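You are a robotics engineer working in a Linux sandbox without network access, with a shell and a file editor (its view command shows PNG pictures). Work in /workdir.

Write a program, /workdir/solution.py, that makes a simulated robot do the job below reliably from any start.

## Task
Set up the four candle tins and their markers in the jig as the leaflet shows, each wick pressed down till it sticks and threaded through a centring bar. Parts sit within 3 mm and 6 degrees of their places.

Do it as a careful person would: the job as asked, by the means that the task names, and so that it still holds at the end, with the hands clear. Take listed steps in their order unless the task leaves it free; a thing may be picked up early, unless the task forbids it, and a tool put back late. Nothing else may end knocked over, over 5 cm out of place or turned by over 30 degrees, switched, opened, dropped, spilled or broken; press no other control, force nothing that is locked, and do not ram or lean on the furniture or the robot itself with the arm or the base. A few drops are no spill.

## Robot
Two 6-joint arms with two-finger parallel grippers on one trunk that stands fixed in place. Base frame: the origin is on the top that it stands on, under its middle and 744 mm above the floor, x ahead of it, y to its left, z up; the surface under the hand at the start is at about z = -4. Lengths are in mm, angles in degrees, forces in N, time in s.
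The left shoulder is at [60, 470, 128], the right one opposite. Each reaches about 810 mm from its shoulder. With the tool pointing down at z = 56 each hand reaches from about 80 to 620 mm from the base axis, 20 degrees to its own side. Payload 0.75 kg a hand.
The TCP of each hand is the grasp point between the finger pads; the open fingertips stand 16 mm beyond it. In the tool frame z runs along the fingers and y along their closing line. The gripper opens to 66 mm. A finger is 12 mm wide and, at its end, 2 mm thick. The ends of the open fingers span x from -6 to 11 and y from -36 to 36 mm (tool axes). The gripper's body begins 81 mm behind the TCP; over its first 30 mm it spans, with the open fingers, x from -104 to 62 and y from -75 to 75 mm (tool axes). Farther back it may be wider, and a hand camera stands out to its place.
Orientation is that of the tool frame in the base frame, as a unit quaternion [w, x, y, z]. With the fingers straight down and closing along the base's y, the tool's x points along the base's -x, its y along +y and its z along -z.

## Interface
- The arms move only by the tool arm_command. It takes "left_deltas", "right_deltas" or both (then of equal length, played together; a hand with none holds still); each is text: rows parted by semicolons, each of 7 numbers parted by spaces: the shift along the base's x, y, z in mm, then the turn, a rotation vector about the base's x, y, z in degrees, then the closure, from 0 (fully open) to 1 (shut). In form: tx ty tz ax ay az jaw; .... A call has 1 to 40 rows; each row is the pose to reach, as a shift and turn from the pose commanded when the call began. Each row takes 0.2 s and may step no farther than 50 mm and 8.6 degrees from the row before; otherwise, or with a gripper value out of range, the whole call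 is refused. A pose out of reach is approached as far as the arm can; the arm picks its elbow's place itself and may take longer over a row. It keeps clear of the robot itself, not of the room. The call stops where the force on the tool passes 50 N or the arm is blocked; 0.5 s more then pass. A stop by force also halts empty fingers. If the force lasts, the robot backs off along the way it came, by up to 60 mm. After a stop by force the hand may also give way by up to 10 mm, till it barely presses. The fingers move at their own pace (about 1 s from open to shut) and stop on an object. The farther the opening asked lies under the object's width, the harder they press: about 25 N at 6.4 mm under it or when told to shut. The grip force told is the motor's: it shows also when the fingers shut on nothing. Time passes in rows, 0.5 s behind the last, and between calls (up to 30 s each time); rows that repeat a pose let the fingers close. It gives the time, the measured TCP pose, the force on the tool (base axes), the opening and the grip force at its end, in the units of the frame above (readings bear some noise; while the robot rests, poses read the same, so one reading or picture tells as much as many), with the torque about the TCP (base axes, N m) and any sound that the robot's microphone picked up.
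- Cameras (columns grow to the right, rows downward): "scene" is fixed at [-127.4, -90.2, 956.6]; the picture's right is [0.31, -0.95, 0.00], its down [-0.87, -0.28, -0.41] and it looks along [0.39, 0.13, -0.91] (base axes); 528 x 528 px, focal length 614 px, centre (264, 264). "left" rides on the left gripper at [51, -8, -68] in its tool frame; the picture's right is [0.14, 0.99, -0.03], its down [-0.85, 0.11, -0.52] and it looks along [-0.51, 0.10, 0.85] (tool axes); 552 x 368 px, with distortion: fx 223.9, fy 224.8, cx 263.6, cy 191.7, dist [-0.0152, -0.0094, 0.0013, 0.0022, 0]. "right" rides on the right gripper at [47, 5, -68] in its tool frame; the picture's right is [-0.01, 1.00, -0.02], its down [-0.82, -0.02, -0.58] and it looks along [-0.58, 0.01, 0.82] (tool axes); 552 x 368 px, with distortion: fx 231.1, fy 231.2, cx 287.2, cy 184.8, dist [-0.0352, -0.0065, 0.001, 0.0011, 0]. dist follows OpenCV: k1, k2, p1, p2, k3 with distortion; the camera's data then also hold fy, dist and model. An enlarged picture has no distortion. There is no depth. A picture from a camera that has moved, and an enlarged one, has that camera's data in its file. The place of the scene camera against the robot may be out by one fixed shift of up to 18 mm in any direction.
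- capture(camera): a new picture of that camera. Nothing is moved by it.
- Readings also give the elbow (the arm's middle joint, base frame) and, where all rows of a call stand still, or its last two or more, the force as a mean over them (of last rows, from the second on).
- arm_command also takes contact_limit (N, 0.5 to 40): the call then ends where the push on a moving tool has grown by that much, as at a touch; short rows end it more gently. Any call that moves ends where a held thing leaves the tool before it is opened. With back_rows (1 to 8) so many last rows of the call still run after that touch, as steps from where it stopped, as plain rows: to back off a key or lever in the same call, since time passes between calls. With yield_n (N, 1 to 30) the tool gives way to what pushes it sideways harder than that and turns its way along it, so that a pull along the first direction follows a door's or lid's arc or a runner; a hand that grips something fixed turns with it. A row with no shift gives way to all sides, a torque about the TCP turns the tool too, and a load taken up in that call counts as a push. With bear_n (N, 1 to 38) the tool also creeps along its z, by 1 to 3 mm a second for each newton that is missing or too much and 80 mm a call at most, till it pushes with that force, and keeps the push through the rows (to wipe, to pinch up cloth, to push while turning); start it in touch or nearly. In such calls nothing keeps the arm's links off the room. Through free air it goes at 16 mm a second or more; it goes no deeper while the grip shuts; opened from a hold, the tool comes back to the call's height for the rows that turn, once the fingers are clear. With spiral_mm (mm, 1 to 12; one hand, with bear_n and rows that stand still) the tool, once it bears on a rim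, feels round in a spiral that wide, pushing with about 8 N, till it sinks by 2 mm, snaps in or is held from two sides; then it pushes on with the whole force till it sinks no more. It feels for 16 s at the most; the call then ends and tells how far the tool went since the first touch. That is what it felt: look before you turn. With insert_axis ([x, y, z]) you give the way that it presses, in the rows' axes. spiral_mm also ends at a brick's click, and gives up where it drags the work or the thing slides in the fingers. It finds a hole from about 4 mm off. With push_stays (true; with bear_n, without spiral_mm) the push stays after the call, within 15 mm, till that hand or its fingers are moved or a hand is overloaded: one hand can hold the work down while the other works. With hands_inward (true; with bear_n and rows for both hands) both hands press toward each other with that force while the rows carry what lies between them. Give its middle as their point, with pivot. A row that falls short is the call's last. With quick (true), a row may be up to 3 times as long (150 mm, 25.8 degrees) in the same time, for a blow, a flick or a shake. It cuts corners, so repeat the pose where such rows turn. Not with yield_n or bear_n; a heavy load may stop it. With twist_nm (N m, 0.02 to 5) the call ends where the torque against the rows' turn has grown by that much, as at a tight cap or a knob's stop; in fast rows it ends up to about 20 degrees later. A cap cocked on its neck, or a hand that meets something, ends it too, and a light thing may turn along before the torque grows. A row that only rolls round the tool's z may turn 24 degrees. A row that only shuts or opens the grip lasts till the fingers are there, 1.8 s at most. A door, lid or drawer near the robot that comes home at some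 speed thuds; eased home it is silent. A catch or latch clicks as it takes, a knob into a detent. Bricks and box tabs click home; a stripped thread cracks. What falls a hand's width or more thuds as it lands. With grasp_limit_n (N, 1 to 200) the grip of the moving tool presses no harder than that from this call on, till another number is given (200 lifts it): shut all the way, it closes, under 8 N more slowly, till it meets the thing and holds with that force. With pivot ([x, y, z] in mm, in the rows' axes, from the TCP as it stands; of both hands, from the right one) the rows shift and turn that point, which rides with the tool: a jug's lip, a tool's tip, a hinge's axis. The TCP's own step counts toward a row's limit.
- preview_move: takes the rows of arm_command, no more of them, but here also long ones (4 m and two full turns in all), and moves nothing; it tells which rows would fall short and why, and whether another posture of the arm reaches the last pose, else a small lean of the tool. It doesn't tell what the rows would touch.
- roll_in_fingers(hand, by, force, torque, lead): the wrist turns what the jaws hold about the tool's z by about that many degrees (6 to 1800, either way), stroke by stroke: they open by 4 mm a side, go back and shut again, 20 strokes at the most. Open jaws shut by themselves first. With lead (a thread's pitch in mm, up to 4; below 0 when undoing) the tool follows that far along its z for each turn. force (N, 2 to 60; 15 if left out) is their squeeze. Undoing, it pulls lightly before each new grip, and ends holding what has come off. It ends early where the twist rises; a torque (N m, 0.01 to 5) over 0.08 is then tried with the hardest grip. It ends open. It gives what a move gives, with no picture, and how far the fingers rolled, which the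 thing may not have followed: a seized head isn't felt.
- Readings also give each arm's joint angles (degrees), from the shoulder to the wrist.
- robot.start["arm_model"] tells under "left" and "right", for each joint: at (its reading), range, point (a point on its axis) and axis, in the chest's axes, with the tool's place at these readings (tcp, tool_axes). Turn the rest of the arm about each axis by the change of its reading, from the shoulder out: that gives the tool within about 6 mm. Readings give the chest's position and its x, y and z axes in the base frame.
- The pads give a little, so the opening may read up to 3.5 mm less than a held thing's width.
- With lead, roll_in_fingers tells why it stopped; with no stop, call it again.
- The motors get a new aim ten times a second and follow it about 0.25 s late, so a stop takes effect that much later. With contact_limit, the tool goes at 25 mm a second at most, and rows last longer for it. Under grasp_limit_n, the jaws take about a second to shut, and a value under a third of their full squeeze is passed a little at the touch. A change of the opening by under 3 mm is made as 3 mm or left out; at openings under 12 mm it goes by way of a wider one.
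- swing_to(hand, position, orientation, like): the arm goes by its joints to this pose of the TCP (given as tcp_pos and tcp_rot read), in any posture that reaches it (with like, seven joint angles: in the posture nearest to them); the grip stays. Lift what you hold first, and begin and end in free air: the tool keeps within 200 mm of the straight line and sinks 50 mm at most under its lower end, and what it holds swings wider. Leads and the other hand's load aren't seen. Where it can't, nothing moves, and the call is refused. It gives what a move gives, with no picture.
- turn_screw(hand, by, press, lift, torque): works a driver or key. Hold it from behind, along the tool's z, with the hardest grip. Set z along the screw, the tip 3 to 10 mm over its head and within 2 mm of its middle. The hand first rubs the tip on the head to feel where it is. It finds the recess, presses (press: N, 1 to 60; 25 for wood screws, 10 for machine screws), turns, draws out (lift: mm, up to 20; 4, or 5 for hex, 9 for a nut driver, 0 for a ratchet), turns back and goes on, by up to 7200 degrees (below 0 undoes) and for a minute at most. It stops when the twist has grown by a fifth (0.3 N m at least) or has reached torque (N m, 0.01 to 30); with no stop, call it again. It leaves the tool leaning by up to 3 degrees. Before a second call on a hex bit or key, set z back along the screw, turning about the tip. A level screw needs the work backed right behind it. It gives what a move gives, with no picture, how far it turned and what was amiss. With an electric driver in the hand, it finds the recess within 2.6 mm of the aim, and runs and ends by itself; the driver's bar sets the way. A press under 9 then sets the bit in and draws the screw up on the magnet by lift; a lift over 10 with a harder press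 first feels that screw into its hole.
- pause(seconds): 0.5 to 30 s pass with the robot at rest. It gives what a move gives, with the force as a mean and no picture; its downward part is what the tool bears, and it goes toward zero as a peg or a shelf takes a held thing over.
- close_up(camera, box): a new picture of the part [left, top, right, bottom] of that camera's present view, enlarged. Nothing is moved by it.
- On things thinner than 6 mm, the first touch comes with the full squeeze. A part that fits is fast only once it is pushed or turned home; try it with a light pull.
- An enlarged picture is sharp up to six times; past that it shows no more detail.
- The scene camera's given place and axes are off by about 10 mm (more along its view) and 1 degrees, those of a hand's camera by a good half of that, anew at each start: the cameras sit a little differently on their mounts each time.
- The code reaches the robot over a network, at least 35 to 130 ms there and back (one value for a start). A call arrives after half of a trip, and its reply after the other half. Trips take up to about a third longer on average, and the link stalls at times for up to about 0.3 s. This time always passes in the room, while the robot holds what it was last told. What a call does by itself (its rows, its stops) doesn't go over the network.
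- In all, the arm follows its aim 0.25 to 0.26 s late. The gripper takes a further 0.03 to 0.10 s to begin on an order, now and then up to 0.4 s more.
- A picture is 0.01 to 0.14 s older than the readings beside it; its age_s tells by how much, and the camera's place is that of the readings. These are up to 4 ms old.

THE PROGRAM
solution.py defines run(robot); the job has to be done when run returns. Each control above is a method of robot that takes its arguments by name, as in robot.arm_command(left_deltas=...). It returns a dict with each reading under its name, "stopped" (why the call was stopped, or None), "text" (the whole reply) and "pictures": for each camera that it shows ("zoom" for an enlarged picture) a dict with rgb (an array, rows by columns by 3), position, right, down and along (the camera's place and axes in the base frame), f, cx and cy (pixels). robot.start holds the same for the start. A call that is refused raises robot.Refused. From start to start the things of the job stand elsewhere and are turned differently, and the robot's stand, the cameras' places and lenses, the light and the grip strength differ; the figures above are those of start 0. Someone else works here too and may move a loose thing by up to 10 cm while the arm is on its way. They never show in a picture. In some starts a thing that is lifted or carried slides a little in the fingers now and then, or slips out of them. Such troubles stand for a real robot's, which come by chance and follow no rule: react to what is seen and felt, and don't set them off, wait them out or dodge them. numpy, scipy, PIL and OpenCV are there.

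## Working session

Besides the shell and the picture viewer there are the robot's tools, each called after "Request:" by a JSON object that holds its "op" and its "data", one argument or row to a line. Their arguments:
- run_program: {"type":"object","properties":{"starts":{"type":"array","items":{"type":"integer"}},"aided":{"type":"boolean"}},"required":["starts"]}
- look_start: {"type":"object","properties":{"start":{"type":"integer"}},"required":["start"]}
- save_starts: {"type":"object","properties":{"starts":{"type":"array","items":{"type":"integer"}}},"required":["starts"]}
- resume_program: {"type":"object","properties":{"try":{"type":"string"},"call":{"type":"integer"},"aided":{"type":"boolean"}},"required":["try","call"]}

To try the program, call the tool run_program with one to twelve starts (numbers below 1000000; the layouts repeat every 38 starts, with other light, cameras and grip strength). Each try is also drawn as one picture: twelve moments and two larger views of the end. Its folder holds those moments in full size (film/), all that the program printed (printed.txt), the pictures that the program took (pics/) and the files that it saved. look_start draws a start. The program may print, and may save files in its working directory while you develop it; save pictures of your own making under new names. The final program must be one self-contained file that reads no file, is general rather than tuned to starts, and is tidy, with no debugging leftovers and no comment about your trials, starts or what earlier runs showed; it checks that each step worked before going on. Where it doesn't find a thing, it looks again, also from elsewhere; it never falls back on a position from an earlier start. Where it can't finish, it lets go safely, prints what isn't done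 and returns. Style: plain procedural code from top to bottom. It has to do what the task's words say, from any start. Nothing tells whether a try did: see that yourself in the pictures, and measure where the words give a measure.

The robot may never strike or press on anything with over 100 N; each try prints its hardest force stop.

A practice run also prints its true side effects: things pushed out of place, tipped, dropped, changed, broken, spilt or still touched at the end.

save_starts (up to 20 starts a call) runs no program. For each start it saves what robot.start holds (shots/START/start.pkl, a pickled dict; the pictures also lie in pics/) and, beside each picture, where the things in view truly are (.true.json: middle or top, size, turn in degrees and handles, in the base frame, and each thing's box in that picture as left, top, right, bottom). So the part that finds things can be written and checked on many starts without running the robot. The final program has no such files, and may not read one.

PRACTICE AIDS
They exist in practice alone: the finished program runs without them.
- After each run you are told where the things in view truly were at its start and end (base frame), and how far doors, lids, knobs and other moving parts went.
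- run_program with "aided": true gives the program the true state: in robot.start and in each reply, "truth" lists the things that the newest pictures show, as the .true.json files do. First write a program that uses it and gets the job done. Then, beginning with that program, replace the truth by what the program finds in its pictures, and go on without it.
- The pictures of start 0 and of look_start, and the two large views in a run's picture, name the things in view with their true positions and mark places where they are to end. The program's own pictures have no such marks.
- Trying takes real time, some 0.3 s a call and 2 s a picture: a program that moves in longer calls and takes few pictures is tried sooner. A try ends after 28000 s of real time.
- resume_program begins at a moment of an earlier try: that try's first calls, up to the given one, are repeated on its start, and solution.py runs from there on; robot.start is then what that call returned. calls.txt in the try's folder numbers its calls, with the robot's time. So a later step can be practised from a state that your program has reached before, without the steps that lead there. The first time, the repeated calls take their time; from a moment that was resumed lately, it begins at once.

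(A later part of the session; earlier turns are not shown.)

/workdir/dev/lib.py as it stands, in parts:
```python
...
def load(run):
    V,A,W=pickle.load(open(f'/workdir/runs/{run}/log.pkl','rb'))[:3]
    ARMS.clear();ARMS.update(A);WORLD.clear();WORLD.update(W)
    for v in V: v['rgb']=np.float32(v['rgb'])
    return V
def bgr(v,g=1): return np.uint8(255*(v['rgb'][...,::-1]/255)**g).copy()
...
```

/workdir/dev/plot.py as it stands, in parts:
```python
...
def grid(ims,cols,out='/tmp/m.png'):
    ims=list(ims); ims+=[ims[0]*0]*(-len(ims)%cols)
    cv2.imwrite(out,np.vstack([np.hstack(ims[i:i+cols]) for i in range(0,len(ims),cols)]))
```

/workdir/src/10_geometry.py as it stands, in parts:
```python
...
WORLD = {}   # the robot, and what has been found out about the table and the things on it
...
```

```bash
cd /workdir && ls -la . src dev runs && cat src/10_geometry.py src/20_arm.py
```

```text
.:
total 72
drwxr-xr-x  8 agent agent  4096 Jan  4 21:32 .
drwxr-xr-x 22 root  root   4096 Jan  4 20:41 ..
drwxr-xr-x  2 agent agent  4096 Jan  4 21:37 dev
-rw-r--r--  1 agent agent   810 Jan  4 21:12 mont.py
drwxr-xr-x  2 agent agent  4096 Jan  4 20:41 pics
drwxr-xr-x 12 agent agent  4096 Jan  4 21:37 runs
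drwxr-xr-x 28 agent agent  4096 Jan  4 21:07 shots
-rw-r--r--  1 agent agent 30512 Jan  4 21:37 solution.py
drwxr-xr-x  2 agent agent  4096 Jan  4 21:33 src
drwxr-xr-x  3 agent agent  4096 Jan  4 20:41 start0

dev:
total 8640
drwxr-xr-x 2 agent agent    4096 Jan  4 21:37 .
drwxr-xr-x 8 agent agent    4096 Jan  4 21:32 ..
-rw-r--r-- 1 agent agent    7282 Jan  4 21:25 b.py
-rw-r--r-- 1 agent agent    1935 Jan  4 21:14 base0.py
-rw-r--r-- 1 agent agent    1083 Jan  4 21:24 cal1.py
-rw-r--r-- 1 agent agent    1317 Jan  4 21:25 cal2.py
-rw-r--r-- 1 agent agent    2737 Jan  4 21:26 cal3.py
-rw-r--r-- 1 agent agent    2062 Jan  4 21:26 cal4.py
-rw-r--r-- 1 agent agent 2853343 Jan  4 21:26 cal_005_start0.pkl
-rw-r--r-- 1 agent agent 2989723 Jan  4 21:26 cal_005_start10.pkl
-rw-r--r-- 1 agent agent 2918130 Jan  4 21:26 cal_005_start9.pkl
-rw-r--r-- 1 agent agent    1648 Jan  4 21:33 exp1.py
-rw-r--r-- 1 agent agent    4156 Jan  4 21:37 exp2.py
-rw-r--r-- 1 agent agent     921 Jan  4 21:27 fr1.py
-rw-r--r-- 1 agent agent     718 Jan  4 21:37 hooks0.py
-rw-r--r-- 1 agent agent    1642 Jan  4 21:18 kin0.py
-rw-r--r-- 1 agent agent    1436 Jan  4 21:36 lib.py
-rw-r--r-- 1 agent agent    1218 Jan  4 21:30 plot.py
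-rw-r--r-- 1 agent agent    2245 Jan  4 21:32 sub.py
-rw-r--r-- 1 agent agent     229 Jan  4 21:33 tmp_travel.py
-rw-r--r-- 1 agent agent    3705 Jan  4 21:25 vis0.py

runs:
total 48
drwxr-xr-x 12 agent agent 4096 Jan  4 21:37 .
drwxr-xr-x  8 agent agent 4096 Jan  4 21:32 ..
drwxr-xr-x  4 agent agent 4096 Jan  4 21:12 003_start0
drwxr-xr-x  4 agent agent 4096 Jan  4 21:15 004_start1
drwxr-xr-x  4 agent agent 4096 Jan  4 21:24 005_start0
drwxr-xr-x  4 agent agent 4096 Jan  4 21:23 005_start10
drwxr-xr-x  4 agent agent 4096 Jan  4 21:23 005_start9
drwxr-xr-x  4 agent agent 4096 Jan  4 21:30 006_start0
drwxr-xr-x  4 agent agent 4096 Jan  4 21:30 006_start9
drwxr-xr-x  4 agent agent 4096 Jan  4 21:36 007_start0
drwxr-xr-x  4 agent agent 4096 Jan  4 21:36 007_start1
drwxr-xr-x  4 agent agent 4096 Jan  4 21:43 008_start9

src:
total 44
drwxr-xr-x 2 agent agent 4096 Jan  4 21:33 .
drwxr-xr-x 8 agent agent 4096 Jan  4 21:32 ..
-rw-r--r-- 1 agent agent 2227 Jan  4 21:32 10_geometry.py
-rw-r--r-- 1 agent agent 8339 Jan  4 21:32 20_arm.py
-rw-r--r-- 1 agent agent 2260 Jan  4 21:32 30_camera.py
-rw-r--r-- 1 agent agent 2019 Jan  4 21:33 40_shapes.py
-rw-r--r-- 1 agent agent 3988 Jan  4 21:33 50_fit.py
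-rw-r--r-- 1 agent agent 6576 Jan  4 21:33 70_calib.py
import cv2
import numpy as np
from numpy.linalg import inv, norm
from scipy.optimize import least_squares
from scipy.spatial.transform import Rotation

# Lengths are in mm and angles in degrees. Poses are 4 x 4 matrices, often stacked.
HANDS = ("left", "right")
SIDE = {"left": -1, "right": 1}
OTHER = {"left": "right", "right": "left"}
ARMS = {}    # for each hand: joint readings, motor aims, grip and calibration
WORLD = {}   # the robot, and what has been found out about the table and the things on it


# ---------------------------------------------------------------- geometry

def shift(x=0.0, y=0.0, z=0.0):
    place = np.stack(np.broadcast_arrays(x, y, z), -1)
    pose = np.tile(np.eye(4), place.shape[:-1] + (1, 1))
    pose[..., :3, 3] = place
    return pose


def turn(axis, angle):
    angle = np.radians(angle)
    i, j = {"x": (1, 2), "y": (2, 0), "z": (0, 1)}[axis]
    pose = np.tile(np.eye(4), np.shape(angle) + (1, 1))
    pose[..., i, i] = pose[..., j, j] = np.cos(angle)
    pose[..., j, i] = np.sin(angle)
    pose[..., i, j] = -np.sin(angle)
    return pose


def to_pose(vector):
    """The pose of a shift and a rotation vector."""
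    pose = shift(*vector[:3])
    pose[:3, :3] = Rotation.from_rotvec(vector[3:], degrees=True).as_matrix()
    return pose


def to_vector(pose):
    return np.r_[pose[:3, 3], Rotation.from_matrix(pose[:3, :3]).as_rotvec(degrees=True)]


def carry(pose, points):
    """Points of a pose's own frame, in the frame that the pose is given in."""
    points = np.asarray(points, float)
    if points.ndim == 1:
        return pose[..., :3, :3] @ points + pose[..., :3, 3]
    return points @ np.swapaxes(pose[..., :3, :3], -1, -2) + pose[..., None, :3, 3]


def unit(vectors):
    return vectors / (norm(vectors, axis=-1, keepdims=True) + 1e-9)


def angle_between(a, b):
    return np.degrees(np.arccos(np.clip(np.sum(unit(a) * unit(b), -1), -1, 1)))


def heading(vector):
    return np.degrees(np.arctan2(vector[..., 1], vector[..., 0]))


def pointing(yaw, pitch=0.0, roll=0.0):
    """A tool orientation: fingers down, leaning by pitch toward yaw, the camera looking that way."""
    return turn("z", yaw) @ turn("x", roll) @ turn("y", 180 - np.asarray(pitch))


# ---------------------------------------------------------------- the arms

UPPER_ARM, FOREARM, HAND, ELBOW_KINK = 305.85, 300.0, 199.8, 11.227
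JOINT_LOW = np.array([-120, -55, 24, -140, 14, -168])
JOINT_HIGH = np.array([120, 66, 150, 140, 121, 168])
SAG = np.array([0, 0.16, 0.16, 0.4, 0.43, 0])             # degrees for each N m of weight
PLAY = np.array([0.34, 0.12, 0.32, 0.14, 0.12, 0.31])     # degrees that friction holds a joint back
PLAY_PER_LOAD = np.array([0, 0.089, 0.038, 0, 0.06, 0])


def links(joints):
    """The frames at shoulder, elbow, wrist (before and after its bend) and TCP, from the shoulder."""
    q = np.moveaxis(np.asarray(joints), -1, 0)
    shoulder = turn("z", q[0]) @ turn("y", q[1] + ELBOW_KINK)
    elbow = shoulder @ shift(z=UPPER_ARM) @ turn("y", q[2] - ELBOW_KINK)
    wrist = elbow @ shift(z=FOREARM) @ turn("z", q[3])
    palm = wrist @ turn("y", q[4]) @ turn("z", q[5])
    return shoulder, elbow, wrist, palm, palm @ shift(z=HAND)


def joint_axes(joints):
    """A point on each joint's axis, and its direction."""
    shoulder, elbow, wrist, palm, _ = links(joints)
    points = np.array([frame[:3, 3] for frame in (shoulder, shoulder, elbow, wrist, wrist, wrist)])
    return points, np.array([[0, 0, 1], shoulder[:3, 1], elbow[:3, 1], elbow[:3, 2], wrist[:3, 1], palm[:3, 2]])


def levers(joints, point):
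    """How far a point on the hand goes for a degree of each joint (6 x 3)."""
    points, axes = joint_axes(joints)
    return np.radians(np.cross(axes, point - points))


def weight_torque(joints):
    _, elbow, _, palm, _ = links(joints)
    masses = ((2, 0.8, elbow[:3, 3] * 0.67), (3, 0.75, carry(elbow, [0, 0, 165])), (6, 0.8, carry(palm, [-15, 0, 95])))
    return sum(np.degrees(levers(joints, centre)[:, 2]) * -9.81e-3 * mass * (np.arange(6) < count)
               for count, mass, centre in masses)


def tool_pose(hand, joints=None):
    """Where the tool truly is at these joint readings."""
    arm = ARMS[hand]
    return arm["base"] @ links((arm["joints"] if joints is None else joints) + arm["offsets"])[-1]


def joints_for(hand, tool):
    """The joint readings that put the tool there. Out of reach, the elbow comes out straight."""
    arm = ARMS[hand]
    tool = inv(arm["base"]) @ tool
    wrist = carry(tool, [0, 0, -HAND])
    bend = np.arccos(np.clip((np.sum(wrist ** 2, -1) - UPPER_ARM ** 2 - FOREARM ** 2) / (2 * UPPER_ARM * FOREARM), -1, 1))
    lean = angle_between(wrist, np.array([0, 0, 1]))
    lean = lean - np.degrees(np.arctan2(FOREARM * np.sin(bend), UPPER_ARM + FOREARM * np.cos(bend)))
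    bend = np.degrees(bend)
    rest = turn("y", -lean - bend) @ turn("z", -heading(wrist)) @ tool
    return np.stack([heading(wrist), lean - ELBOW_KINK, bend + ELBOW_KINK, heading(rest[..., :3, 2]),
                     np.degrees(np.arccos(np.clip(rest[..., 2, 2], -1, 1))),
                     heading(rest[..., 2, :2] * [-1, 1])], -1) - arm["offsets"]


def joint_margin(joints):
    return np.minimum(joints - JOINT_LOW, JOINT_HIGH - joints).min(-1)


def take_readings(reply):
    """Keeps the joint readings, made finer by the TCP reading, and the openings."""
    for hand, arm in ARMS.items():
        joints = np.delete(reply[hand + "_joint angles"], 2) * arm["signs"]
        tcp = links(joints)[-1][:3, 3]
        lever = levers(joints, tcp)
        miss = np.array(reply[hand + "_tcp_pos"]) - arm["shoulder"] - tcp
        arm["joints"] = joints + lever @ np.linalg.solve(lever.T @ lever + 10 * np.eye(3), miss)
        arm["width"] = reply[hand + "_width"]


def aim_for(hand, joints, way):
    """The motor aims that bring the joints there against weight and friction, moving the given way."""
    load = weight_torque(joints)
    return joints - SAG * load + way * (PLAY + PLAY_PER_LOAD * abs(load)) + ARMS[hand]["bias"]


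def anchor(hand):
    """Commands the present pose outright, since rows count from a command that can't be read."""
    arm, robot = ARMS[hand], WORLD["robot"]
    arm["aim"] = aim_for(hand, arm["joints"], 0)
    tool = links(arm["aim"])[-1]
    try:
        take_readings(robot.swing_to(
            hand=hand, position=(tool[:3, 3] + arm["shoulder"]).tolist(),
            orientation=np.roll(Rotation.from_matrix(tool[:3, :3]).as_quat(), 1).tolist(),
            like=np.insert(arm["aim"] * arm["signs"], 2, 0).tolist()))
        arm["anchored"] = True
    except robot.Refused:
        arm["anchored"] = False


def send(hand, aims, **options):
    """Plays a list of motor aims. False if the robot broke the move off."""
    arm = ARMS[hand]
    steps = [arm["aim"]]
    for aim in aims:
        step = to_vector(inv(links(steps[-1])[-1]) @ links(aim)[-1])
        count = int(max(norm(step[:3]) / 46, norm(step[3:]) / 8.2)) + 1
        steps.extend(np.linspace(steps[-1], aim, count + 1)[1:])
    for first in range(1, len(steps), 40):
        origin = links(steps[first - 1])[-1]
        rows = [np.r_[tool[:3, 3] - origin[:3, 3], to_vector(tool @ inv(origin))[3:], arm["jaw"]]
                for tool in links(steps[first:first + 40])[-1]]
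        text = "; ".join(" ".join(f"{value:.3f}" for value in row) for row in rows)
        reply = WORLD["robot"].arm_command(**{hand + "_deltas": text}, **options)
        take_readings(reply)
        if reply["stopped"] or "out of reach" in reply["text"]:
            anchor(hand)
            return False
    arm["aim"] = steps[-1]
    return True


def follow(hand, path, rest=0, learn=True):
    """Moves through a list of joint readings and stays at the last for some rows."""
    arm = ARMS[hand]
    start = arm["joints"]
    ways = np.clip(np.diff([start, *path], axis=0) / 0.03, -1, 1)
    aims = [aim_for(hand, joints, way) for joints, way in zip(path, ways)]
    if not send(hand, aims + aims[-1:] * rest):
        return False
    if learn:
        arm["bias"] = arm["bias"] + 0.15 * np.clip(path[-1] - arm["joints"], -0.4, 0.4) * abs(ways[-1])
    return True


def timed(hand, corners, pace):
    """A joint path through the corners, one entry a row, that starts and ends gently."""
    fine = np.concatenate([np.linspace(a, b, 20) for a, b in zip(corners, corners[1:])])
    tools = tool_pose(hand, fine)
    turns = Rotation.from_matrix(tools[:, :3, :3])
    rows = np.maximum(norm(np.diff(tools[:, :3, 3], axis=0), axis=1) / pace,
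                      np.degrees((turns[1:] * turns[:-1].inv()).magnitude()) / 7.2)
    rows = np.r_[0, np.cumsum(rows + 1e-6)]
    count = int(rows[-1] + 1.2 * min(rows[-1], 1)) + 1
    speed = np.minimum(1, 0.35 * np.minimum(np.arange(count) + 1.5, np.arange(count, 0, -1)))
    moments = np.cumsum(speed) / speed.sum() * rows[-1]
    return list(np.stack([np.interp(moments, rows, column) for column in fine.T], -1))


def glide(hand, tool, pace=12.0, learn=True):
    """Moves the TCP in a straight line."""
    start = tool_pose(hand)
    step = to_vector(inv(start) @ tool)
    corners = joints_for(hand, np.array([start @ to_pose(step * part) for part in np.linspace(0, 1, 6)]))
    if joint_margin(corners).min() < -5:
        return False
    return follow(hand, timed(hand, corners, pace), learn=learn)


def set_grip(hand, opening, **options):
    """Opens or shuts the fingers, with the aims in the middle of the joints' play so that the arm stays."""
    arm = ARMS[hand]
    arm["jaw"] = float(np.clip(1 - opening / 66, 0, 1))
    rows = 3 + int(abs(arm["width"] - opening) / 12)
    return send(hand, [aim_for(hand, arm["joints"], 0)] * rows, **options)


def wake(robot):
    WORLD.clear()
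    WORLD.update(robot=robot, scale=0.96, table=-4.0, jig=None)
    for hand in HANDS:
        shoulder = np.array(robot.start["arm_model"][hand]["point"][1]) + np.round(robot.start["chest position"])
        sign = SIDE[hand]
        ARMS[hand] = dict(shoulder=shoulder, signs=np.array([sign, 1, 1, sign, 1, sign]), base=shift(*shoulder),
                          offsets=np.zeros(6), lens_error=np.eye(4), bias=np.zeros(6), jaw=0.0, held=None)
    take_readings(robot.start)
    for hand, arm in ARMS.items():
        picture = robot.start["pictures"][hand]
        arm["mount"] = inv(tool_pose(hand)) @ given_pose(picture)
        arm["lens"] = dict(f=picture["f"], centre=np.array([picture["cx"], picture["cy"]]),
                           size=np.array(picture["rgb"].shape[1::-1]))
        anchor(hand)
```

```bash
cd /workdir && cat src/30_camera.py src/40_shapes.py src/50_fit.py src/70_calib.py
```

```text
# ---------------------------------------------------------------- pictures

def given_pose(picture):
    pose = shift(*picture["position"])
    pose[:3, :3] = Rotation.from_matrix(np.c_[picture["right"], picture["down"], picture["along"]]).as_matrix()
    return pose


def camera_pose(hand, tool):
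    return tool @ ARMS[hand]["mount"] @ ARMS[hand]["lens_error"]


def project(view, points):
    seen = carry(inv(view["pose"]), points)
    return seen[..., :2] / np.maximum(seen[..., 2:], 1) * view["f"] + view["centre"]


def inside(view, pixels, border=2):
    return ((pixels >= border) & (pixels <= view["size"] - 1 - border)).all(-1)


def sample(image, pixels):
    """The image's values at an array of pixel positions."""
    flat = np.float32(pixels).reshape(-1, 2)
    padded = np.pad(flat, ((0, 1000 - len(flat) % 1000), (0, 0))).reshape(-1, 1000, 2)
    values = cv2.remap(image, padded, None, cv2.INTER_LINEAR, borderMode=cv2.BORDER_REPLICATE)
    return values.reshape((-1,) + image.shape[2:])[:len(flat)].reshape(pixels.shape[:-1] + image.shape[2:])


def shoot(hand, points, margin):
    """An enlarged picture of the points, with a margin in mm round them, and the camera's true pose."""
    arm = ARMS[hand]
    tool = tool_pose(hand)
    whole = dict(arm["lens"], pose=camera_pose(hand, tool))
    points = np.reshape(points, (-1, 3))
    pixels = np.clip(project(whole, points), 0, whole["size"])
    half = np.ptp(pixels, axis=0) / 2 + margin * whole["f"] / max(carry(inv(whole["pose"]), points)[:, 2].mean(), 40)
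    half = whole["size"] * np.clip((half / whole["size"]).max(), 1 / 12, 1 / 2)
    middle = np.clip((pixels.min(0) + pixels.max(0)) / 2, half, whole["size"] - half)
    box = np.r_[middle - half, middle + half].round().astype(int).tolist()
    picture = WORLD["robot"].close_up(camera=hand, box=box)["pictures"]["zoom"]
    mount = inv(shift(*arm["shoulder"]) @ links(arm["joints"])[-1]) @ given_pose(picture)
    return dict(rgb=np.float32(picture["rgb"]), f=picture["f"], centre=np.array([picture["cx"], picture["cy"]]) - 0.5,
                size=np.array(picture["rgb"].shape[1::-1]), pose=tool @ mount @ arm["lens_error"],
                hand=hand, joints=arm["joints"], mount=mount, tool=tool, width=arm["width"])


# ---------------------------------------------------------------- the kit's shapes

# Sizes are those of a kit of scale 1; the scale of the kit at hand is measured.
# The jig's frame lies in the middle of its top, with x toward the marker holes.
JIG_HALF = np.array([115.0, 85.0])
JIG_HEIGHT, POCKET_RADIUS, POCKET_DEPTH, HOLE_RADIUS = 30.0, 28.1, 11.6, 5.1
POCKETS = [(x, y) for y in (45, -45) for x in (-70, 20)]
HOLES = [(88, 45), (88, -45)]


def line_edge(start, end, outward, spacing=3.0):
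    """An edge is an array of samples, each with place, direction and outward direction."""
    start, end = np.array(start, float), np.array(end, float)
    count = max(2, int(norm(end - start) / spacing))
    places = start + (end - start) * ((np.arange(count) + 0.5) / count)[:, None]
    return np.stack(np.broadcast_arrays(places, end - start, outward), 1)


def circle_edge(centre, radius, count):
    frames = turn("z", np.arange(count) * 360 / count)[:, :3]
    return np.stack([centre + radius * frames[..., 0], frames[..., 1], frames[..., 0]], 1)


def jig_edges(eye):
    """The jig's edges as seen from the eye. Outward is from lit wood to the darker side."""
    corners = np.c_[JIG_HALF * [[1, 1], [-1, 1], [-1, -1], [1, -1]], np.zeros(4)]
    edges = [line_edge(a, b, a + b, 4) for a, b in zip(corners, np.roll(corners, 1, 0))]
    for centre in POCKETS + HOLES:
        rim = circle_edge([*centre, 0], *((POCKET_RADIUS, 48) if centre in POCKETS else (HOLE_RADIUS, 20)))
        rim = rim[np.sum((rim[:, 0] - eye) * rim[:, 2], 1) > 0.15 * eye[2]]
        edges.append(rim * [[1], [1], [-1]])
        if centre in POCKETS:
            floor = rim - [[0, 0, POCKET_DEPTH], [0, 0, 0], [0, 0, 0]]
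            exits = floor[:, 0] + (eye - floor[:, 0]) * POCKET_DEPTH / (eye[2] + POCKET_DEPTH)
            edges.append(floor[norm(exits[:, :2] - centre, axis=1) < POCKET_RADIUS - 1.5])
    return np.concatenate(edges)

EDGES = {"jig": jig_edges}
def behind_hand(view, points): return np.zeros(len(points), bool)

# ---------------------------------------------------------------- fitting shapes to edges

def slopes(view, red_only):
    """The picture's gradient: of the red of lit wood, or of whichever colour changes most."""
    if ("slopes", red_only) not in view:
        image = view["rgb"] / 120 if red_only else np.log(view["rgb"] + 14)
        image = cv2.GaussianBlur(image, (0, 0), 0.7 if red_only else 1.0)
        both = np.stack([cv2.Sobel(image, -1, 1, 0), cv2.Sobel(image, -1, 0, 1)], -1) / 8
        channel = np.argmax(np.sum(both ** 2, -1), -1) * (not red_only)
        view["slopes", red_only] = np.take_along_axis(both, channel[..., None, None], 2)[:, :, 0]
    return view["slopes", red_only]


def match_edges(kind, pose, view, reach):
    """Seeks the picture's edge across each sample of the shape's edges, up to reach mm away.

    Gives, in the shape's frame, the samples, their normals, how far off the edge lies (nan if none
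    was found) and the size of a pixel there.
    """
    eye = carry(inv(pose), view["pose"][:3, 3])
    edges = EDGES[kind](eye / WORLD["scale"]) * WORLD["scale"]
    places = carry(pose, edges[:, 0])
    edges = edges[inside(view, project(view, places), 4) & ~behind_hand(view, places)]
    points = edges[:, 0]
    normals = unit(np.cross(edges[:, 1], points - eye))
    normals *= np.where(np.sum(normals * edges[:, 2], 1) < 0, -1, 1)[:, None]
    pixels = project(view, carry(pose, points))
    across = (project(view, carry(pose, points + 0.1 * normals)) - pixels) * 10
    pixel = 1 / (norm(across, axis=1) + 1e-9)
    if len(points) == 0:
        return points, normals, pixel, pixel
    limit = np.clip(reach / pixel, 2, 60)[:, None]
    steps = np.arange(-np.ceil(limit.max()) - 1, np.ceil(limit.max()) + 1.5)
    slope = sample(slopes(view, kind == "jig"), pixels[:, None] + unit(across)[:, None] * steps[:, None])
    fall = -np.einsum("nsk,nk->ns", slope, unit(across))
    askew = abs(np.einsum("nsk,nk->ns", slope, unit(across)[:, ::-1] * [1, -1]))[:, 1:-1]
    fall = fall if kind == "jig" else abs(fall)
    before, here, after = fall[:, :-2], fall[:, 1:-1], fall[:, 2:]
    peaks = (here >= before) & (here > after) & (here > 2 * askew) & (here > (0.05 if kind == "jig" else 0.018))
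    merit = peaks * np.sqrt(abs(here)) * np.maximum(1 - 0.6 * (steps[1:-1] / limit) ** 2, 0) * (abs(steps[1:-1]) <= limit)
    best = np.arange(len(points)), merit.argmax(1)
    offset = steps[1:-1][best[1]] + 0.5 * (before - after)[best] / np.minimum((before - 2 * here + after)[best], -1e-9)
    return points, normals, np.where(merit[best] > 0, offset * pixel, np.nan), pixel


def fit(kind, pose, views, reaches, leeway=(50, 50, 50, 30, 30, 30)):
    """Moves a shape onto its edges in the views. Gives its pose and the share of its edges that were met.

    The leeway tells how far it may be off to begin with, along and about its own axes.
    """
    start, share = pose, 0.0
    prior = 1 / np.square(leeway)
    for reach in reaches:
        points, normals, offsets, pixel = map(np.concatenate, zip(*(match_edges(kind, pose, v, reach) for v in views)))
        found = np.isfinite(offsets)
        if found.sum() < 8:
            return pose, 0.0
        effect = np.c_[normals, np.radians(np.cross(points, normals))][found]
        offsets, grain = offsets[found], 0.5 * pixel[found] + (0.1 if kind == "jig" else 0.25)
        drift, step = to_vector(inv(start) @ pose), np.zeros(6)
        for width in (1.0, 0.6, 0.4, 0.25, 0.25):
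            weights = (1 + ((offsets - effect @ step) / np.maximum(width * reach, grain)) ** 2) ** -2
            weights = weights / np.maximum(2 * grain, 0.5 * reach) ** 2
            step = np.linalg.solve(effect.T @ (effect * weights[:, None]) + np.diag(prior),
                                   effect.T @ (weights * offsets) - prior * drift)
        pose = pose @ to_pose(step)
        share = np.sum(abs(offsets - effect @ step) < 1.4 * grain) / max(len(points), 20)
    return pose, share


# ---------------------------------------------------------------- finding the jig, and calibrating on it

def jig_corners():
    return carry(WORLD["jig"], np.c_[JIG_HALF * [[1, 1], [-1, 1], [-1, -1], [1, -1]], np.zeros(4)] * WORLD["scale"])


def from_above(view, image, frame, half, step):
    """The image as it would look from straight above the frame's x-y plane, and where it is known."""
    x, y = np.meshgrid(np.arange(-half, half + 1, step), np.arange(-half, half + 1, step))
    points = carry(frame, np.c_[x.ravel(), y.ravel(), 0 * x.ravel()])
    pixels = project(view, points)
    return sample(image, pixels).reshape(x.shape), (inside(view, pixels) & ~behind_hand(view, points)).reshape(x.shape)


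def best_rectangle(plan, frame, step, half_size, yaws):
    """The pose of the rectangle that is highest in the plan just inside its border and lowest just outside."""
    count = int(norm(half_size + 12) / step)
    grid = np.stack(np.meshgrid(*[np.arange(-count, count + 1) * step] * 2), -1)
    results = []
    for yaw in yaws:
        beyond = (abs(grid @ turn("z", yaw)[:2, :2]) - half_size).max(-1)
        inner, outer = (beyond > -18) & (beyond <= 0), (beyond > 0) & (beyond < 12)
        scores = cv2.filter2D(np.float32(plan), -1, np.float32(inner / inner.sum() - outer / outer.sum()),
                              borderType=cv2.BORDER_CONSTANT)
        _, score, _, place = cv2.minMaxLoc(scores)
        results.append((score, frame @ shift(*(np.array(place) - len(plan) // 2) * step) @ turn("z", yaw)))
    return max(results, key=lambda result: result[0])


def spot_jig(view, guess, half, yaws):
    """The jig's pose in one view, sought round a guess, or None."""
    red, green, blue = np.moveaxis(cv2.GaussianBlur(view["rgb"], (0, 0), 1), -1, 0)
    plan, known = from_above(view, 2.5 * red - green - blue, guess, half, 3)
    if known.sum() < 2000:
        return None
    low, high = np.percentile(plan[known], (20, 96))
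    plan = np.clip((plan - low) / (high - low + 1) * 4 - 2, -1, 1) * known
    _, pose = best_rectangle(plan, guess, 3, JIG_HALF * WORLD["scale"], yaws)
    fits = [fit("jig", pose @ turn("z", flip), [view], (14, 9, 6, 3, 2, 1, 1))
            for flip in ((0, 180) if np.ptp(yaws) > 90 else (0,))]
    pose, share = max(fits, key=lambda result: result[1])
    return pose if share > 0.66 else None


def find_jig():
    for pitch, sweep in ((14, 0), (0, 0), (26, 0), (14, 25), (14, -25), (32, 15)):
        for hand in HANDS:
            yaw = (62 + sweep) * SIDE[hand]
            travel(hand, shift(*ARMS[hand]["shoulder"][:2], 280) @ turn("z", yaw) @ shift(x=440) @ pointing(0, pitch))
            middle = shift(300, 40, WORLD["table"] + JIG_HEIGHT)
            WORLD["jig"] = spot_jig(shoot(hand, middle[:3, 3], 300), middle, 330, np.arange(0, 180, 4))
            park(hand)
            if WORLD["jig"] is not None:
                return True
    return False


def calibration_poses(hand):
    """Tool poses that look at the jig, each as unlike the earlier ones as it can be."""
    low, high = [-130, -35, -20, -0.3, -0.3, 200], [130, 25, 20, 0.0, 0.3, 340]
    yaw, pitch, roll, up, side, distance = np.random.default_rng(0).uniform(low, high, (6000, 6)).T
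    centre = WORLD["jig"][:3, 3]
    target = ARMS[hand]["mount"][:3, 3] + unit(np.c_[up, side, np.ones(len(up))]) * distance[:, None]
    tools = shift(*centre) @ pointing(heading(centre - ARMS[hand]["shoulder"]) + yaw, pitch, roll) @ shift(*-target.T)
    wrists = carry(tools, [0, 0, -150])
    tools = tools[(joint_margin(joints_for(hand, tools)) > 3) & (tools[:, 2, 3] > 125)
                  & (abs(tools[:, 0, 3] - 275) < 145) & (abs(wrists[:, 0] - 285) < 135)]
    joints = joints_for(hand, tools)
    joints = (joints - joints.mean(0)) / joints.std(0)
    chosen = [norm(joints, axis=1).argmin()]
    while len(chosen) < 28:
        chosen.append(norm(joints[:, None] - joints[chosen], axis=2).min(1).argmax())
    first = sorted(chosen[1:CALIBRATION_VIEWS], key=lambda index: joints[index, 5])
    return tools[chosen[:1] + first + chosen[CALIBRATION_VIEWS:]]


CALIBRATION_VIEWS = 14
# How far the joints' zeros, the camera on its mount and the arm's foot may be off.
ARM_ERRORS = np.array([1.2, 0.7, 0.7, 3, 2, 3, 6, 6, 9, 0.5, 0.5, 0.5, 4, 4, 1.5, 0.6, 0.6])


def calibration_misses(values, sightings, jig):
    """Takes on the values for jig, scale and arms, and tells how well the sightings then agree."""
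    WORLD.update(jig=jig @ shift(*values[:3]) @ turn("z", values[3]), scale=1 + values[4] / 100)
    misses = [values[5:]]
    for hand, errors in zip(HANDS, values[5:].reshape(2, -1) * ARM_ERRORS):
        arm = ARMS[hand]
        arm.update(offsets=errors[:6], lens_error=to_pose(errors[6:12]),
                   base=shift(*arm["shoulder"]) @ to_pose(np.r_[errors[12:], 0]))
        joints, mounts, seen = map(np.array, zip(*sightings[hand]))
        seen[:, :3, 3] *= WORLD["scale"]
        miss = inv(WORLD["jig"]) @ tool_pose(hand, joints) @ mounts @ arm["lens_error"] @ seen
        miss = np.c_[miss[:, :3, 3], Rotation.from_matrix(miss[:, :3, :3]).as_rotvec(degrees=True)]
        misses.append((miss / [0.2, 0.2, 0.2, 0.07, 0.07, 0.03]).ravel())
    return np.concatenate(misses)


def calibrate():
    """Looks at the jig from many sides to learn the arms' true geometry and the kit's scale."""
    jig = shift(*WORLD["jig"][:2, 3], WORLD["table"] + JIG_HEIGHT) @ turn("z", heading(WORLD["jig"][:3, 0]))
    WORLD["jig"] = jig
    sightings = {hand: [] for hand in HANDS}
    for hand in HANDS:
        for tool in calibration_poses(hand):
            if len(sightings[hand]) < CALIBRATION_VIEWS and travel(hand, tool):
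                view = shoot(hand, jig_corners(), 25)
                pose = spot_jig(view, WORLD["jig"], 210, np.arange(-9, 10, 3))
                if pose is not None:
                    WORLD["jig"] = pose
                    seen = inv(view["pose"]) @ pose
                    seen[:3, 3] /= WORLD["scale"]
                    sightings[hand].append((view["joints"], view["mount"], seen))
        park(hand)
        WORLD["jig"] = jig
        if len(sightings[hand]) < 8:
            return False
    values = least_squares(calibration_misses, np.zeros(39), method="lm", args=(sightings, jig)).x
    values = least_squares(calibration_misses, values, loss="cauchy", f_scale=3, x_scale="jac", args=(sightings, jig)).x
    misses = calibration_misses(values, sightings, jig)
    WORLD["table"] = WORLD["jig"][2, 3] - JIG_HEIGHT * WORLD["scale"]
    return np.percentile(abs(misses), 80) < 3
```

```bash
cd /workdir && cat dev/tmp_travel.py dev/hooks0.py dev/lib.py dev/plot.py dev/exp2.py mont.py
```

```text
def travel(hand, tool, pace=38):
    return follow(hand, timed(hand, [ARMS[hand]["joints"], joints_for(hand, tool)], pace), rest=1)
def park(hand):
    travel(hand, shift(260, -360*SIDE[hand], 220) @ pointing(45*SIDE[hand], 10))
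import pickle, time
np.set_printoptions(precision=2,suppress=True,linewidth=200)
_F=open('log.txt','w')
def log(*a): print(*a,file=_F,flush=True)
VIEWS=[]
_shoot=shoot
def shoot(*a,**k):
    v=_shoot(*a,**k); VIEWS.append(dict(v,rgb=np.uint8(v['rgb']),tag=TAG[0])); return v
TAG=['']
_fit=fit
def fit(kind,*a,**k):
    r=_fit(kind,*a,**k); log('fit',kind,len(VIEWS)-1,round(r[1],2)); return r
def dump():
    pickle.dump((VIEWS,ARMS,{k:v for k,v in WORLD.items() if k!='robot'}),open('log.pkl','wb'))
_tr=take_readings
def take_readings(r):
    _tr(r)
    x=[l for l in r['text'].split('\n') if not l.startswith(('left_','right_','chest','clock','left joints','right joints'))]
    if x: log('REPLY',r.get('clock'),x)
import sys,glob,pickle,time,json,os
sys.path.insert(0,'/workdir/dev')
from plot import *
for _f in sorted(glob.glob('/workdir/src/*.py')): exec(compile(open(_f).read(),_f,'exec'))
np.set_printoptions(precision=2,suppress=True,linewidth=200)
def load(run):
    V,A,W=pickle.load(open(f'/workdir/runs/{run}/log.pkl','rb'))[:3]
    ARMS.clear();ARMS.update(A);WORLD.clear();WORLD.update(W)
    for v in V: v['rgb']=np.float32(v['rgb'])
    return V
def bgr(v,g=1): return np.uint8(255*(v['rgb'][...,::-1]/255)**g).copy()
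def dots(im,v,P,col=(0,255,255),z=1):
    for u in project(v,np.reshape(P,(-1,3))):
        if abs(u).max()<3000: cv2.circle(im,tuple(np.int32(((u+.5)*z-.5)*16)),10,col,-1,cv2.LINE_AA,4)
def rect(v,T,a,b,ra,rb,k,tick=10,g=.6,off=(0,0,0)):
    A,B=np.meshgrid(np.arange(ra[0],ra[1],1/k),np.arange(rb[1],rb[0],-1/k)); P=A[...,None]*np.array(a)+B[...,None]*np.array(b)+off
    im=sample(bgr(v,g),project(v,carry(T,P.reshape(-1,3)))).reshape(A.shape+(3,)).copy(); o=im.copy()
    for x in np.arange(np.ceil(ra[0]/tick)*tick,ra[1],tick):
        u=int(round((x-ra[0])*k)); cv2.line(o,(u,0),(u,9999),(0,255,255)); [cv2.putText(i,f'{x:g}',(u-8,10),0,.35,(255,0,0)) for i in(im,o)]
    for y in np.arange(np.ceil(rb[0]/tick)*tick,rb[1],tick):
        u=int(round((rb[1]-y)*k)); cv2.line(o,(0,u),(9999,u),(0,255,255)); [cv2.putText(i,f'{y:g}',(0,u+3),0,.35,(255,0,0)) for i in(im,o)]
    return cv2.addWeighted(im,.75,o,.25,0)
import numpy as np, cv2
COL=[(200,0,0),(0,0,220),(0,150,0),(0,160,200),(160,0,160),(0,0,0)]
def plot(series,w=500,h=260,title='',lines=False):
    im=np.full((h,w,3),255,np.uint8); X=np.concatenate([s[0] for s in series]);Y=np.concatenate([s[1] for s in series])
    x0,x1,y0,y1=X.min(),X.max()+1e-9,Y.min(),Y.max()+1e-9
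    f=lambda x,y:(int(40+(x-x0)/(x1-x0)*(w-50)),int(h-20-(y-y0)/(y1-y0)*(h-35)))
    for lo,hi,ax in((x0,x1,0),(y0,y1,1)):
        st=10**np.floor(np.log10((hi-lo)/2.5)); st*=1 if (hi-lo)/st<10 else 2 if (hi-lo)/st<18 else 5
        for v in np.arange(np.ceil(lo/st),hi/st)*st:
            a,b=(f(v,y0),f(v,y1)) if ax==0 else (f(x0,v),f(x1,v)); cv2.line(im,a,b,(220,220,220))
            cv2.putText(im,f'{v:g}',(a[0]-8,h-5) if ax==0 else (2,a[1]+4),0,.35,(0,0,0))
    for k,(x,y) in enumerate(series):
        P=[f(a,b) for a,b in zip(x,y)]
        for p in P: cv2.circle(im,p,2,COL[k%6],-1)
        if lines: cv2.polylines(im,[np.int32(P)],False,COL[k%6])
    cv2.putText(im,title,(50,12),0,.45,(0,0,0)); return im
def grid(ims,cols,out='/tmp/m.png'):
    ims=list(ims); ims+=[ims[0]*0]*(-len(ims)%cols)
    cv2.imwrite(out,np.vstack([np.hstack(ims[i:i+cols]) for i in range(0,len(ims),cols)]))
def settle(h,G,tol=.6):
    for i in range(8):
        e=tool_pose(h)[:3,3]-G[:3,3]
        if norm(e*[1,1,.6])<tol: break
        follow(h,[joints_for(h,G)])
    log('settle',i,e)
def run(robot):
    wake(robot)
    ac=robot.arm_command
    for h in HANDS: park(h)
    T=robot.capture(camera='scene')['truth']+robot.start['truth']
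    find_jig(); calibrate(); s=WORLD['scale']; J=WORLD['jig']
    off=J[:3,3]-[x for x in T if x['name']=='wicking jig'][0]['centre']; off[2]=0
    def tr(name): return [x for x in T if x['name']==name]
    def show(h,name,cen,size,yaws):
        o=OTHER[h]; TAG[0]=name
        travel(o,shift(250,-150*SIDE[o],150)@pointing(80*SIDE[o],55))
        for yaw,pitch in yaws:
            travel(h,shift(280,-20*SIDE[h],150)@pointing(yaw*SIDE[h],pitch))
            for c in (o,h):
                shoot(c,carry(tool_pose(h),cen),size); VIEWS[-1]['other']=tool_pose(h)
        park(o)
    def pick(h,top,yaw,depth,w):
        G=shift(*top)@pointing(yaw)@shift(-3.5,0,depth-16)
        travel(h,shift(z=110)@G); set_grip(h,w); glide(h,shift(z=depth+8)@G,25); settle(h,shift(z=depth+5)@G,1); glide(h,G); settle(h,G)
        set_grip(h,0); log('width',ARMS[h]['width']); g=inv(tool_pose(h))@shift(*top)@turn('z',yaw); glide(h,shift(z=120)@G,25); log('width',ARMS[h]['width']); return g
    def where(h,name,p):
        t=[x for x in robot.capture(camera=h)['truth'] if name in x['name']]
        if t:
            x=min(t,key=lambda x:norm(x['centre']+off-p)); log('  truth',name,carry(inv(J),x['centre']+off)/s,x['yaw'],x['tilt'])
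    def place(h,g,top,yaw,name,steps):
        G=J@shift(*np.array(top)*s); G=shift(*G[:3,3])@turn('z',yaw)@inv(g)
        travel(h,shift(z=80)@G); glide(h,shift(z=steps[0]+3)@G); settle(h,shift(z=steps[0])@G); TAG[0]='place'
        shoot(h,G[:3,3]-[0,0,30],50); shoot(OTHER[h],G[:3,3]-[0,0,30],50)
        for z in steps[1:]:
            glide(h,shift(z=z)@G,6,learn=False); log(name,z,tool_pose(h)[:3,3]-G[:3,3])
        where(h,name,G[:3,3]); return G
    def leave(h,G,w,name):
        set_grip(h,w); glide(h,shift(z=80)@G); where(h,name,G[:3,3]); shoot(OTHER[h],G[:3,3]-[0,0,30],50); park(h); set_grip(h,66)
    z=WORLD['table']; h='left'
    x=max(tr('gold candle tin'),key=lambda x:x['centre'][0])
    g=pick(h,[*(x['centre']+off)[:2],z+60*s],0,16,66); show(h,'tin',[3,0,22],35,[(80,0),(80,40)])
    G=place(h,g,[-70,-45,42-12],-60,'tin',[15,11,8,5,2,0,-2,-4]); leave(h,G,66,'tin')
    x=tr('yellow scent marker')[0]
    g=pick(h,[*(x['centre']+off)[:2],z+37*s],0,14,45); show(h,'marker',[3,0,20],24,[(80,0),(80,40)])
    G=place(h,g,[88,-45,26],-60,'marker',[15,11,8,5,2,0,-2,-4]); leave(h,G,40,'marker')
    h='right'; x=min(tr('tabbed wick'),key=lambda x:x['centre'][0])
    g=pick(h,[*(x['centre']+off)[:2],z+91*s],70,14,25); show(h,'wick',[3,0,40],44,[(80,0),(80,40)])
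    G=place(h,g,[-70,-45,76-10.5],70,'wick',[10,6,3,0,-2,-4])
    for F in (0,3,6,10,15,20):
        q=ARMS[h]['joints']; tq=np.degrees(levers(q,carry(links(q)[-1],[3.5,0,16])))@[0,0,-1]/1000
        aim=aim_for(h,q,np.clip(tq/.03,-1,1))+SAG*tq*F
        send(h,[aim]*5); r=robot.pause(seconds=.5); log('press',F,tool_pose(h)[:3,3]-G[:3,3],[l for l in r['text'].split('\n') if not l.startswith(('left','chest'))][3:5]); where(h,'wick',G[:3,3])
        glide(h,shift(z=6)@G,4); log('lift',tool_pose(h)[:3,3]-G[:3,3]); where(h,'tin',G[:3,3]); where(h,'wick',G[:3,3]); glide(h,shift(z=-1)@G,3,learn=False)
    leave(h,G,25,'wick')
    x=min(tr('centring bar'),key=lambda x:x['centre'][0]); yaw=(x['yaw']+30)%180-30
    g=pick(h,[*(x['centre']+off)[:2],z+16*s],yaw,8,35); show(h,'bar',[3,0,16],28,[(-10,0),(80,0),(80,60)])
    G=place(h,g,[-70,-45,40],heading(J[:3,0]),'bar',[40,35,32,28,20,12,6,3,0,-2,-4]); leave(h,G,30,'bar')
    # small steps
    rng=np.random.default_rng(0)
    for d in (.15,.3,.6,1.2,2.4):
        G=shift(280,-60,150)@pointing(60); travel(h,G); o=[]
        for k in range(14):
            a=ARMS[h]['aim'].copy(); a[4]+=d/3.5 if k else 2; p=tool_pose(h)[:3,3]; send(h,[a]); o.append((turn('z',-62)[:3,:3]@(tool_pose(h)[:3,3]-p)))
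        log('step',d,np.mean(o[2:],0),np.std(o[2:],0))
    dump()
import sys
from PIL import Image, ImageDraw
def mont(files,out,cols=3,scale=1.0,label=True):
    ims=[Image.open(f).convert('RGB') for f in files]
    w=max(i.width for i in ims); h=max(i.height for i in ims)
    w=int(w*scale);h=int(h*scale)
    rows=(len(ims)+cols-1)//cols
    M=Image.new('RGB',(w*cols,h*rows))
    for k,i in enumerate(ims):
        if scale!=1: i=i.resize((int(i.width*scale),int(i.height*scale)),Image.LANCZOS)
        if label:
            d=ImageDraw.Draw(i); t='/'.join(files[k].split('/')[-3:]).replace('pics/','').replace('.png','')
            d.rectangle((0,0,6*len(t)+4,12),fill=(0,0,0)); d.text((2,0),t,fill=(255,255,0))
        M.paste(i,(w*(k%cols),h*(k//cols)))
    M.save(out)
if __name__=='__main__':
    mont(sys.argv[3:],'/tmp/m.png',int(sys.argv[1]),float(sys.argv[2]))
```

```bash
cd /workdir && cat > /tmp/a.py <<'E'
exec(open('dev/lib.py').read())
V=load('008_start9')
print(WORLD['scale'])
ims=[]
for i,v in enumerate(V):
    if v['tag'] in('tin','marker','wick','bar'):
        im=bgr(v,.8); cv2.putText(im,f"{i} {v['tag']} {v['hand']}",(5,15),0,.5,(0,255,255)); ims.append(cv2.resize(im,(414,279),interpolation=cv2.INTER_AREA))
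grid(ims,4)
E
python3 /tmp/a.py
```

```text
0.9834958551888615
```

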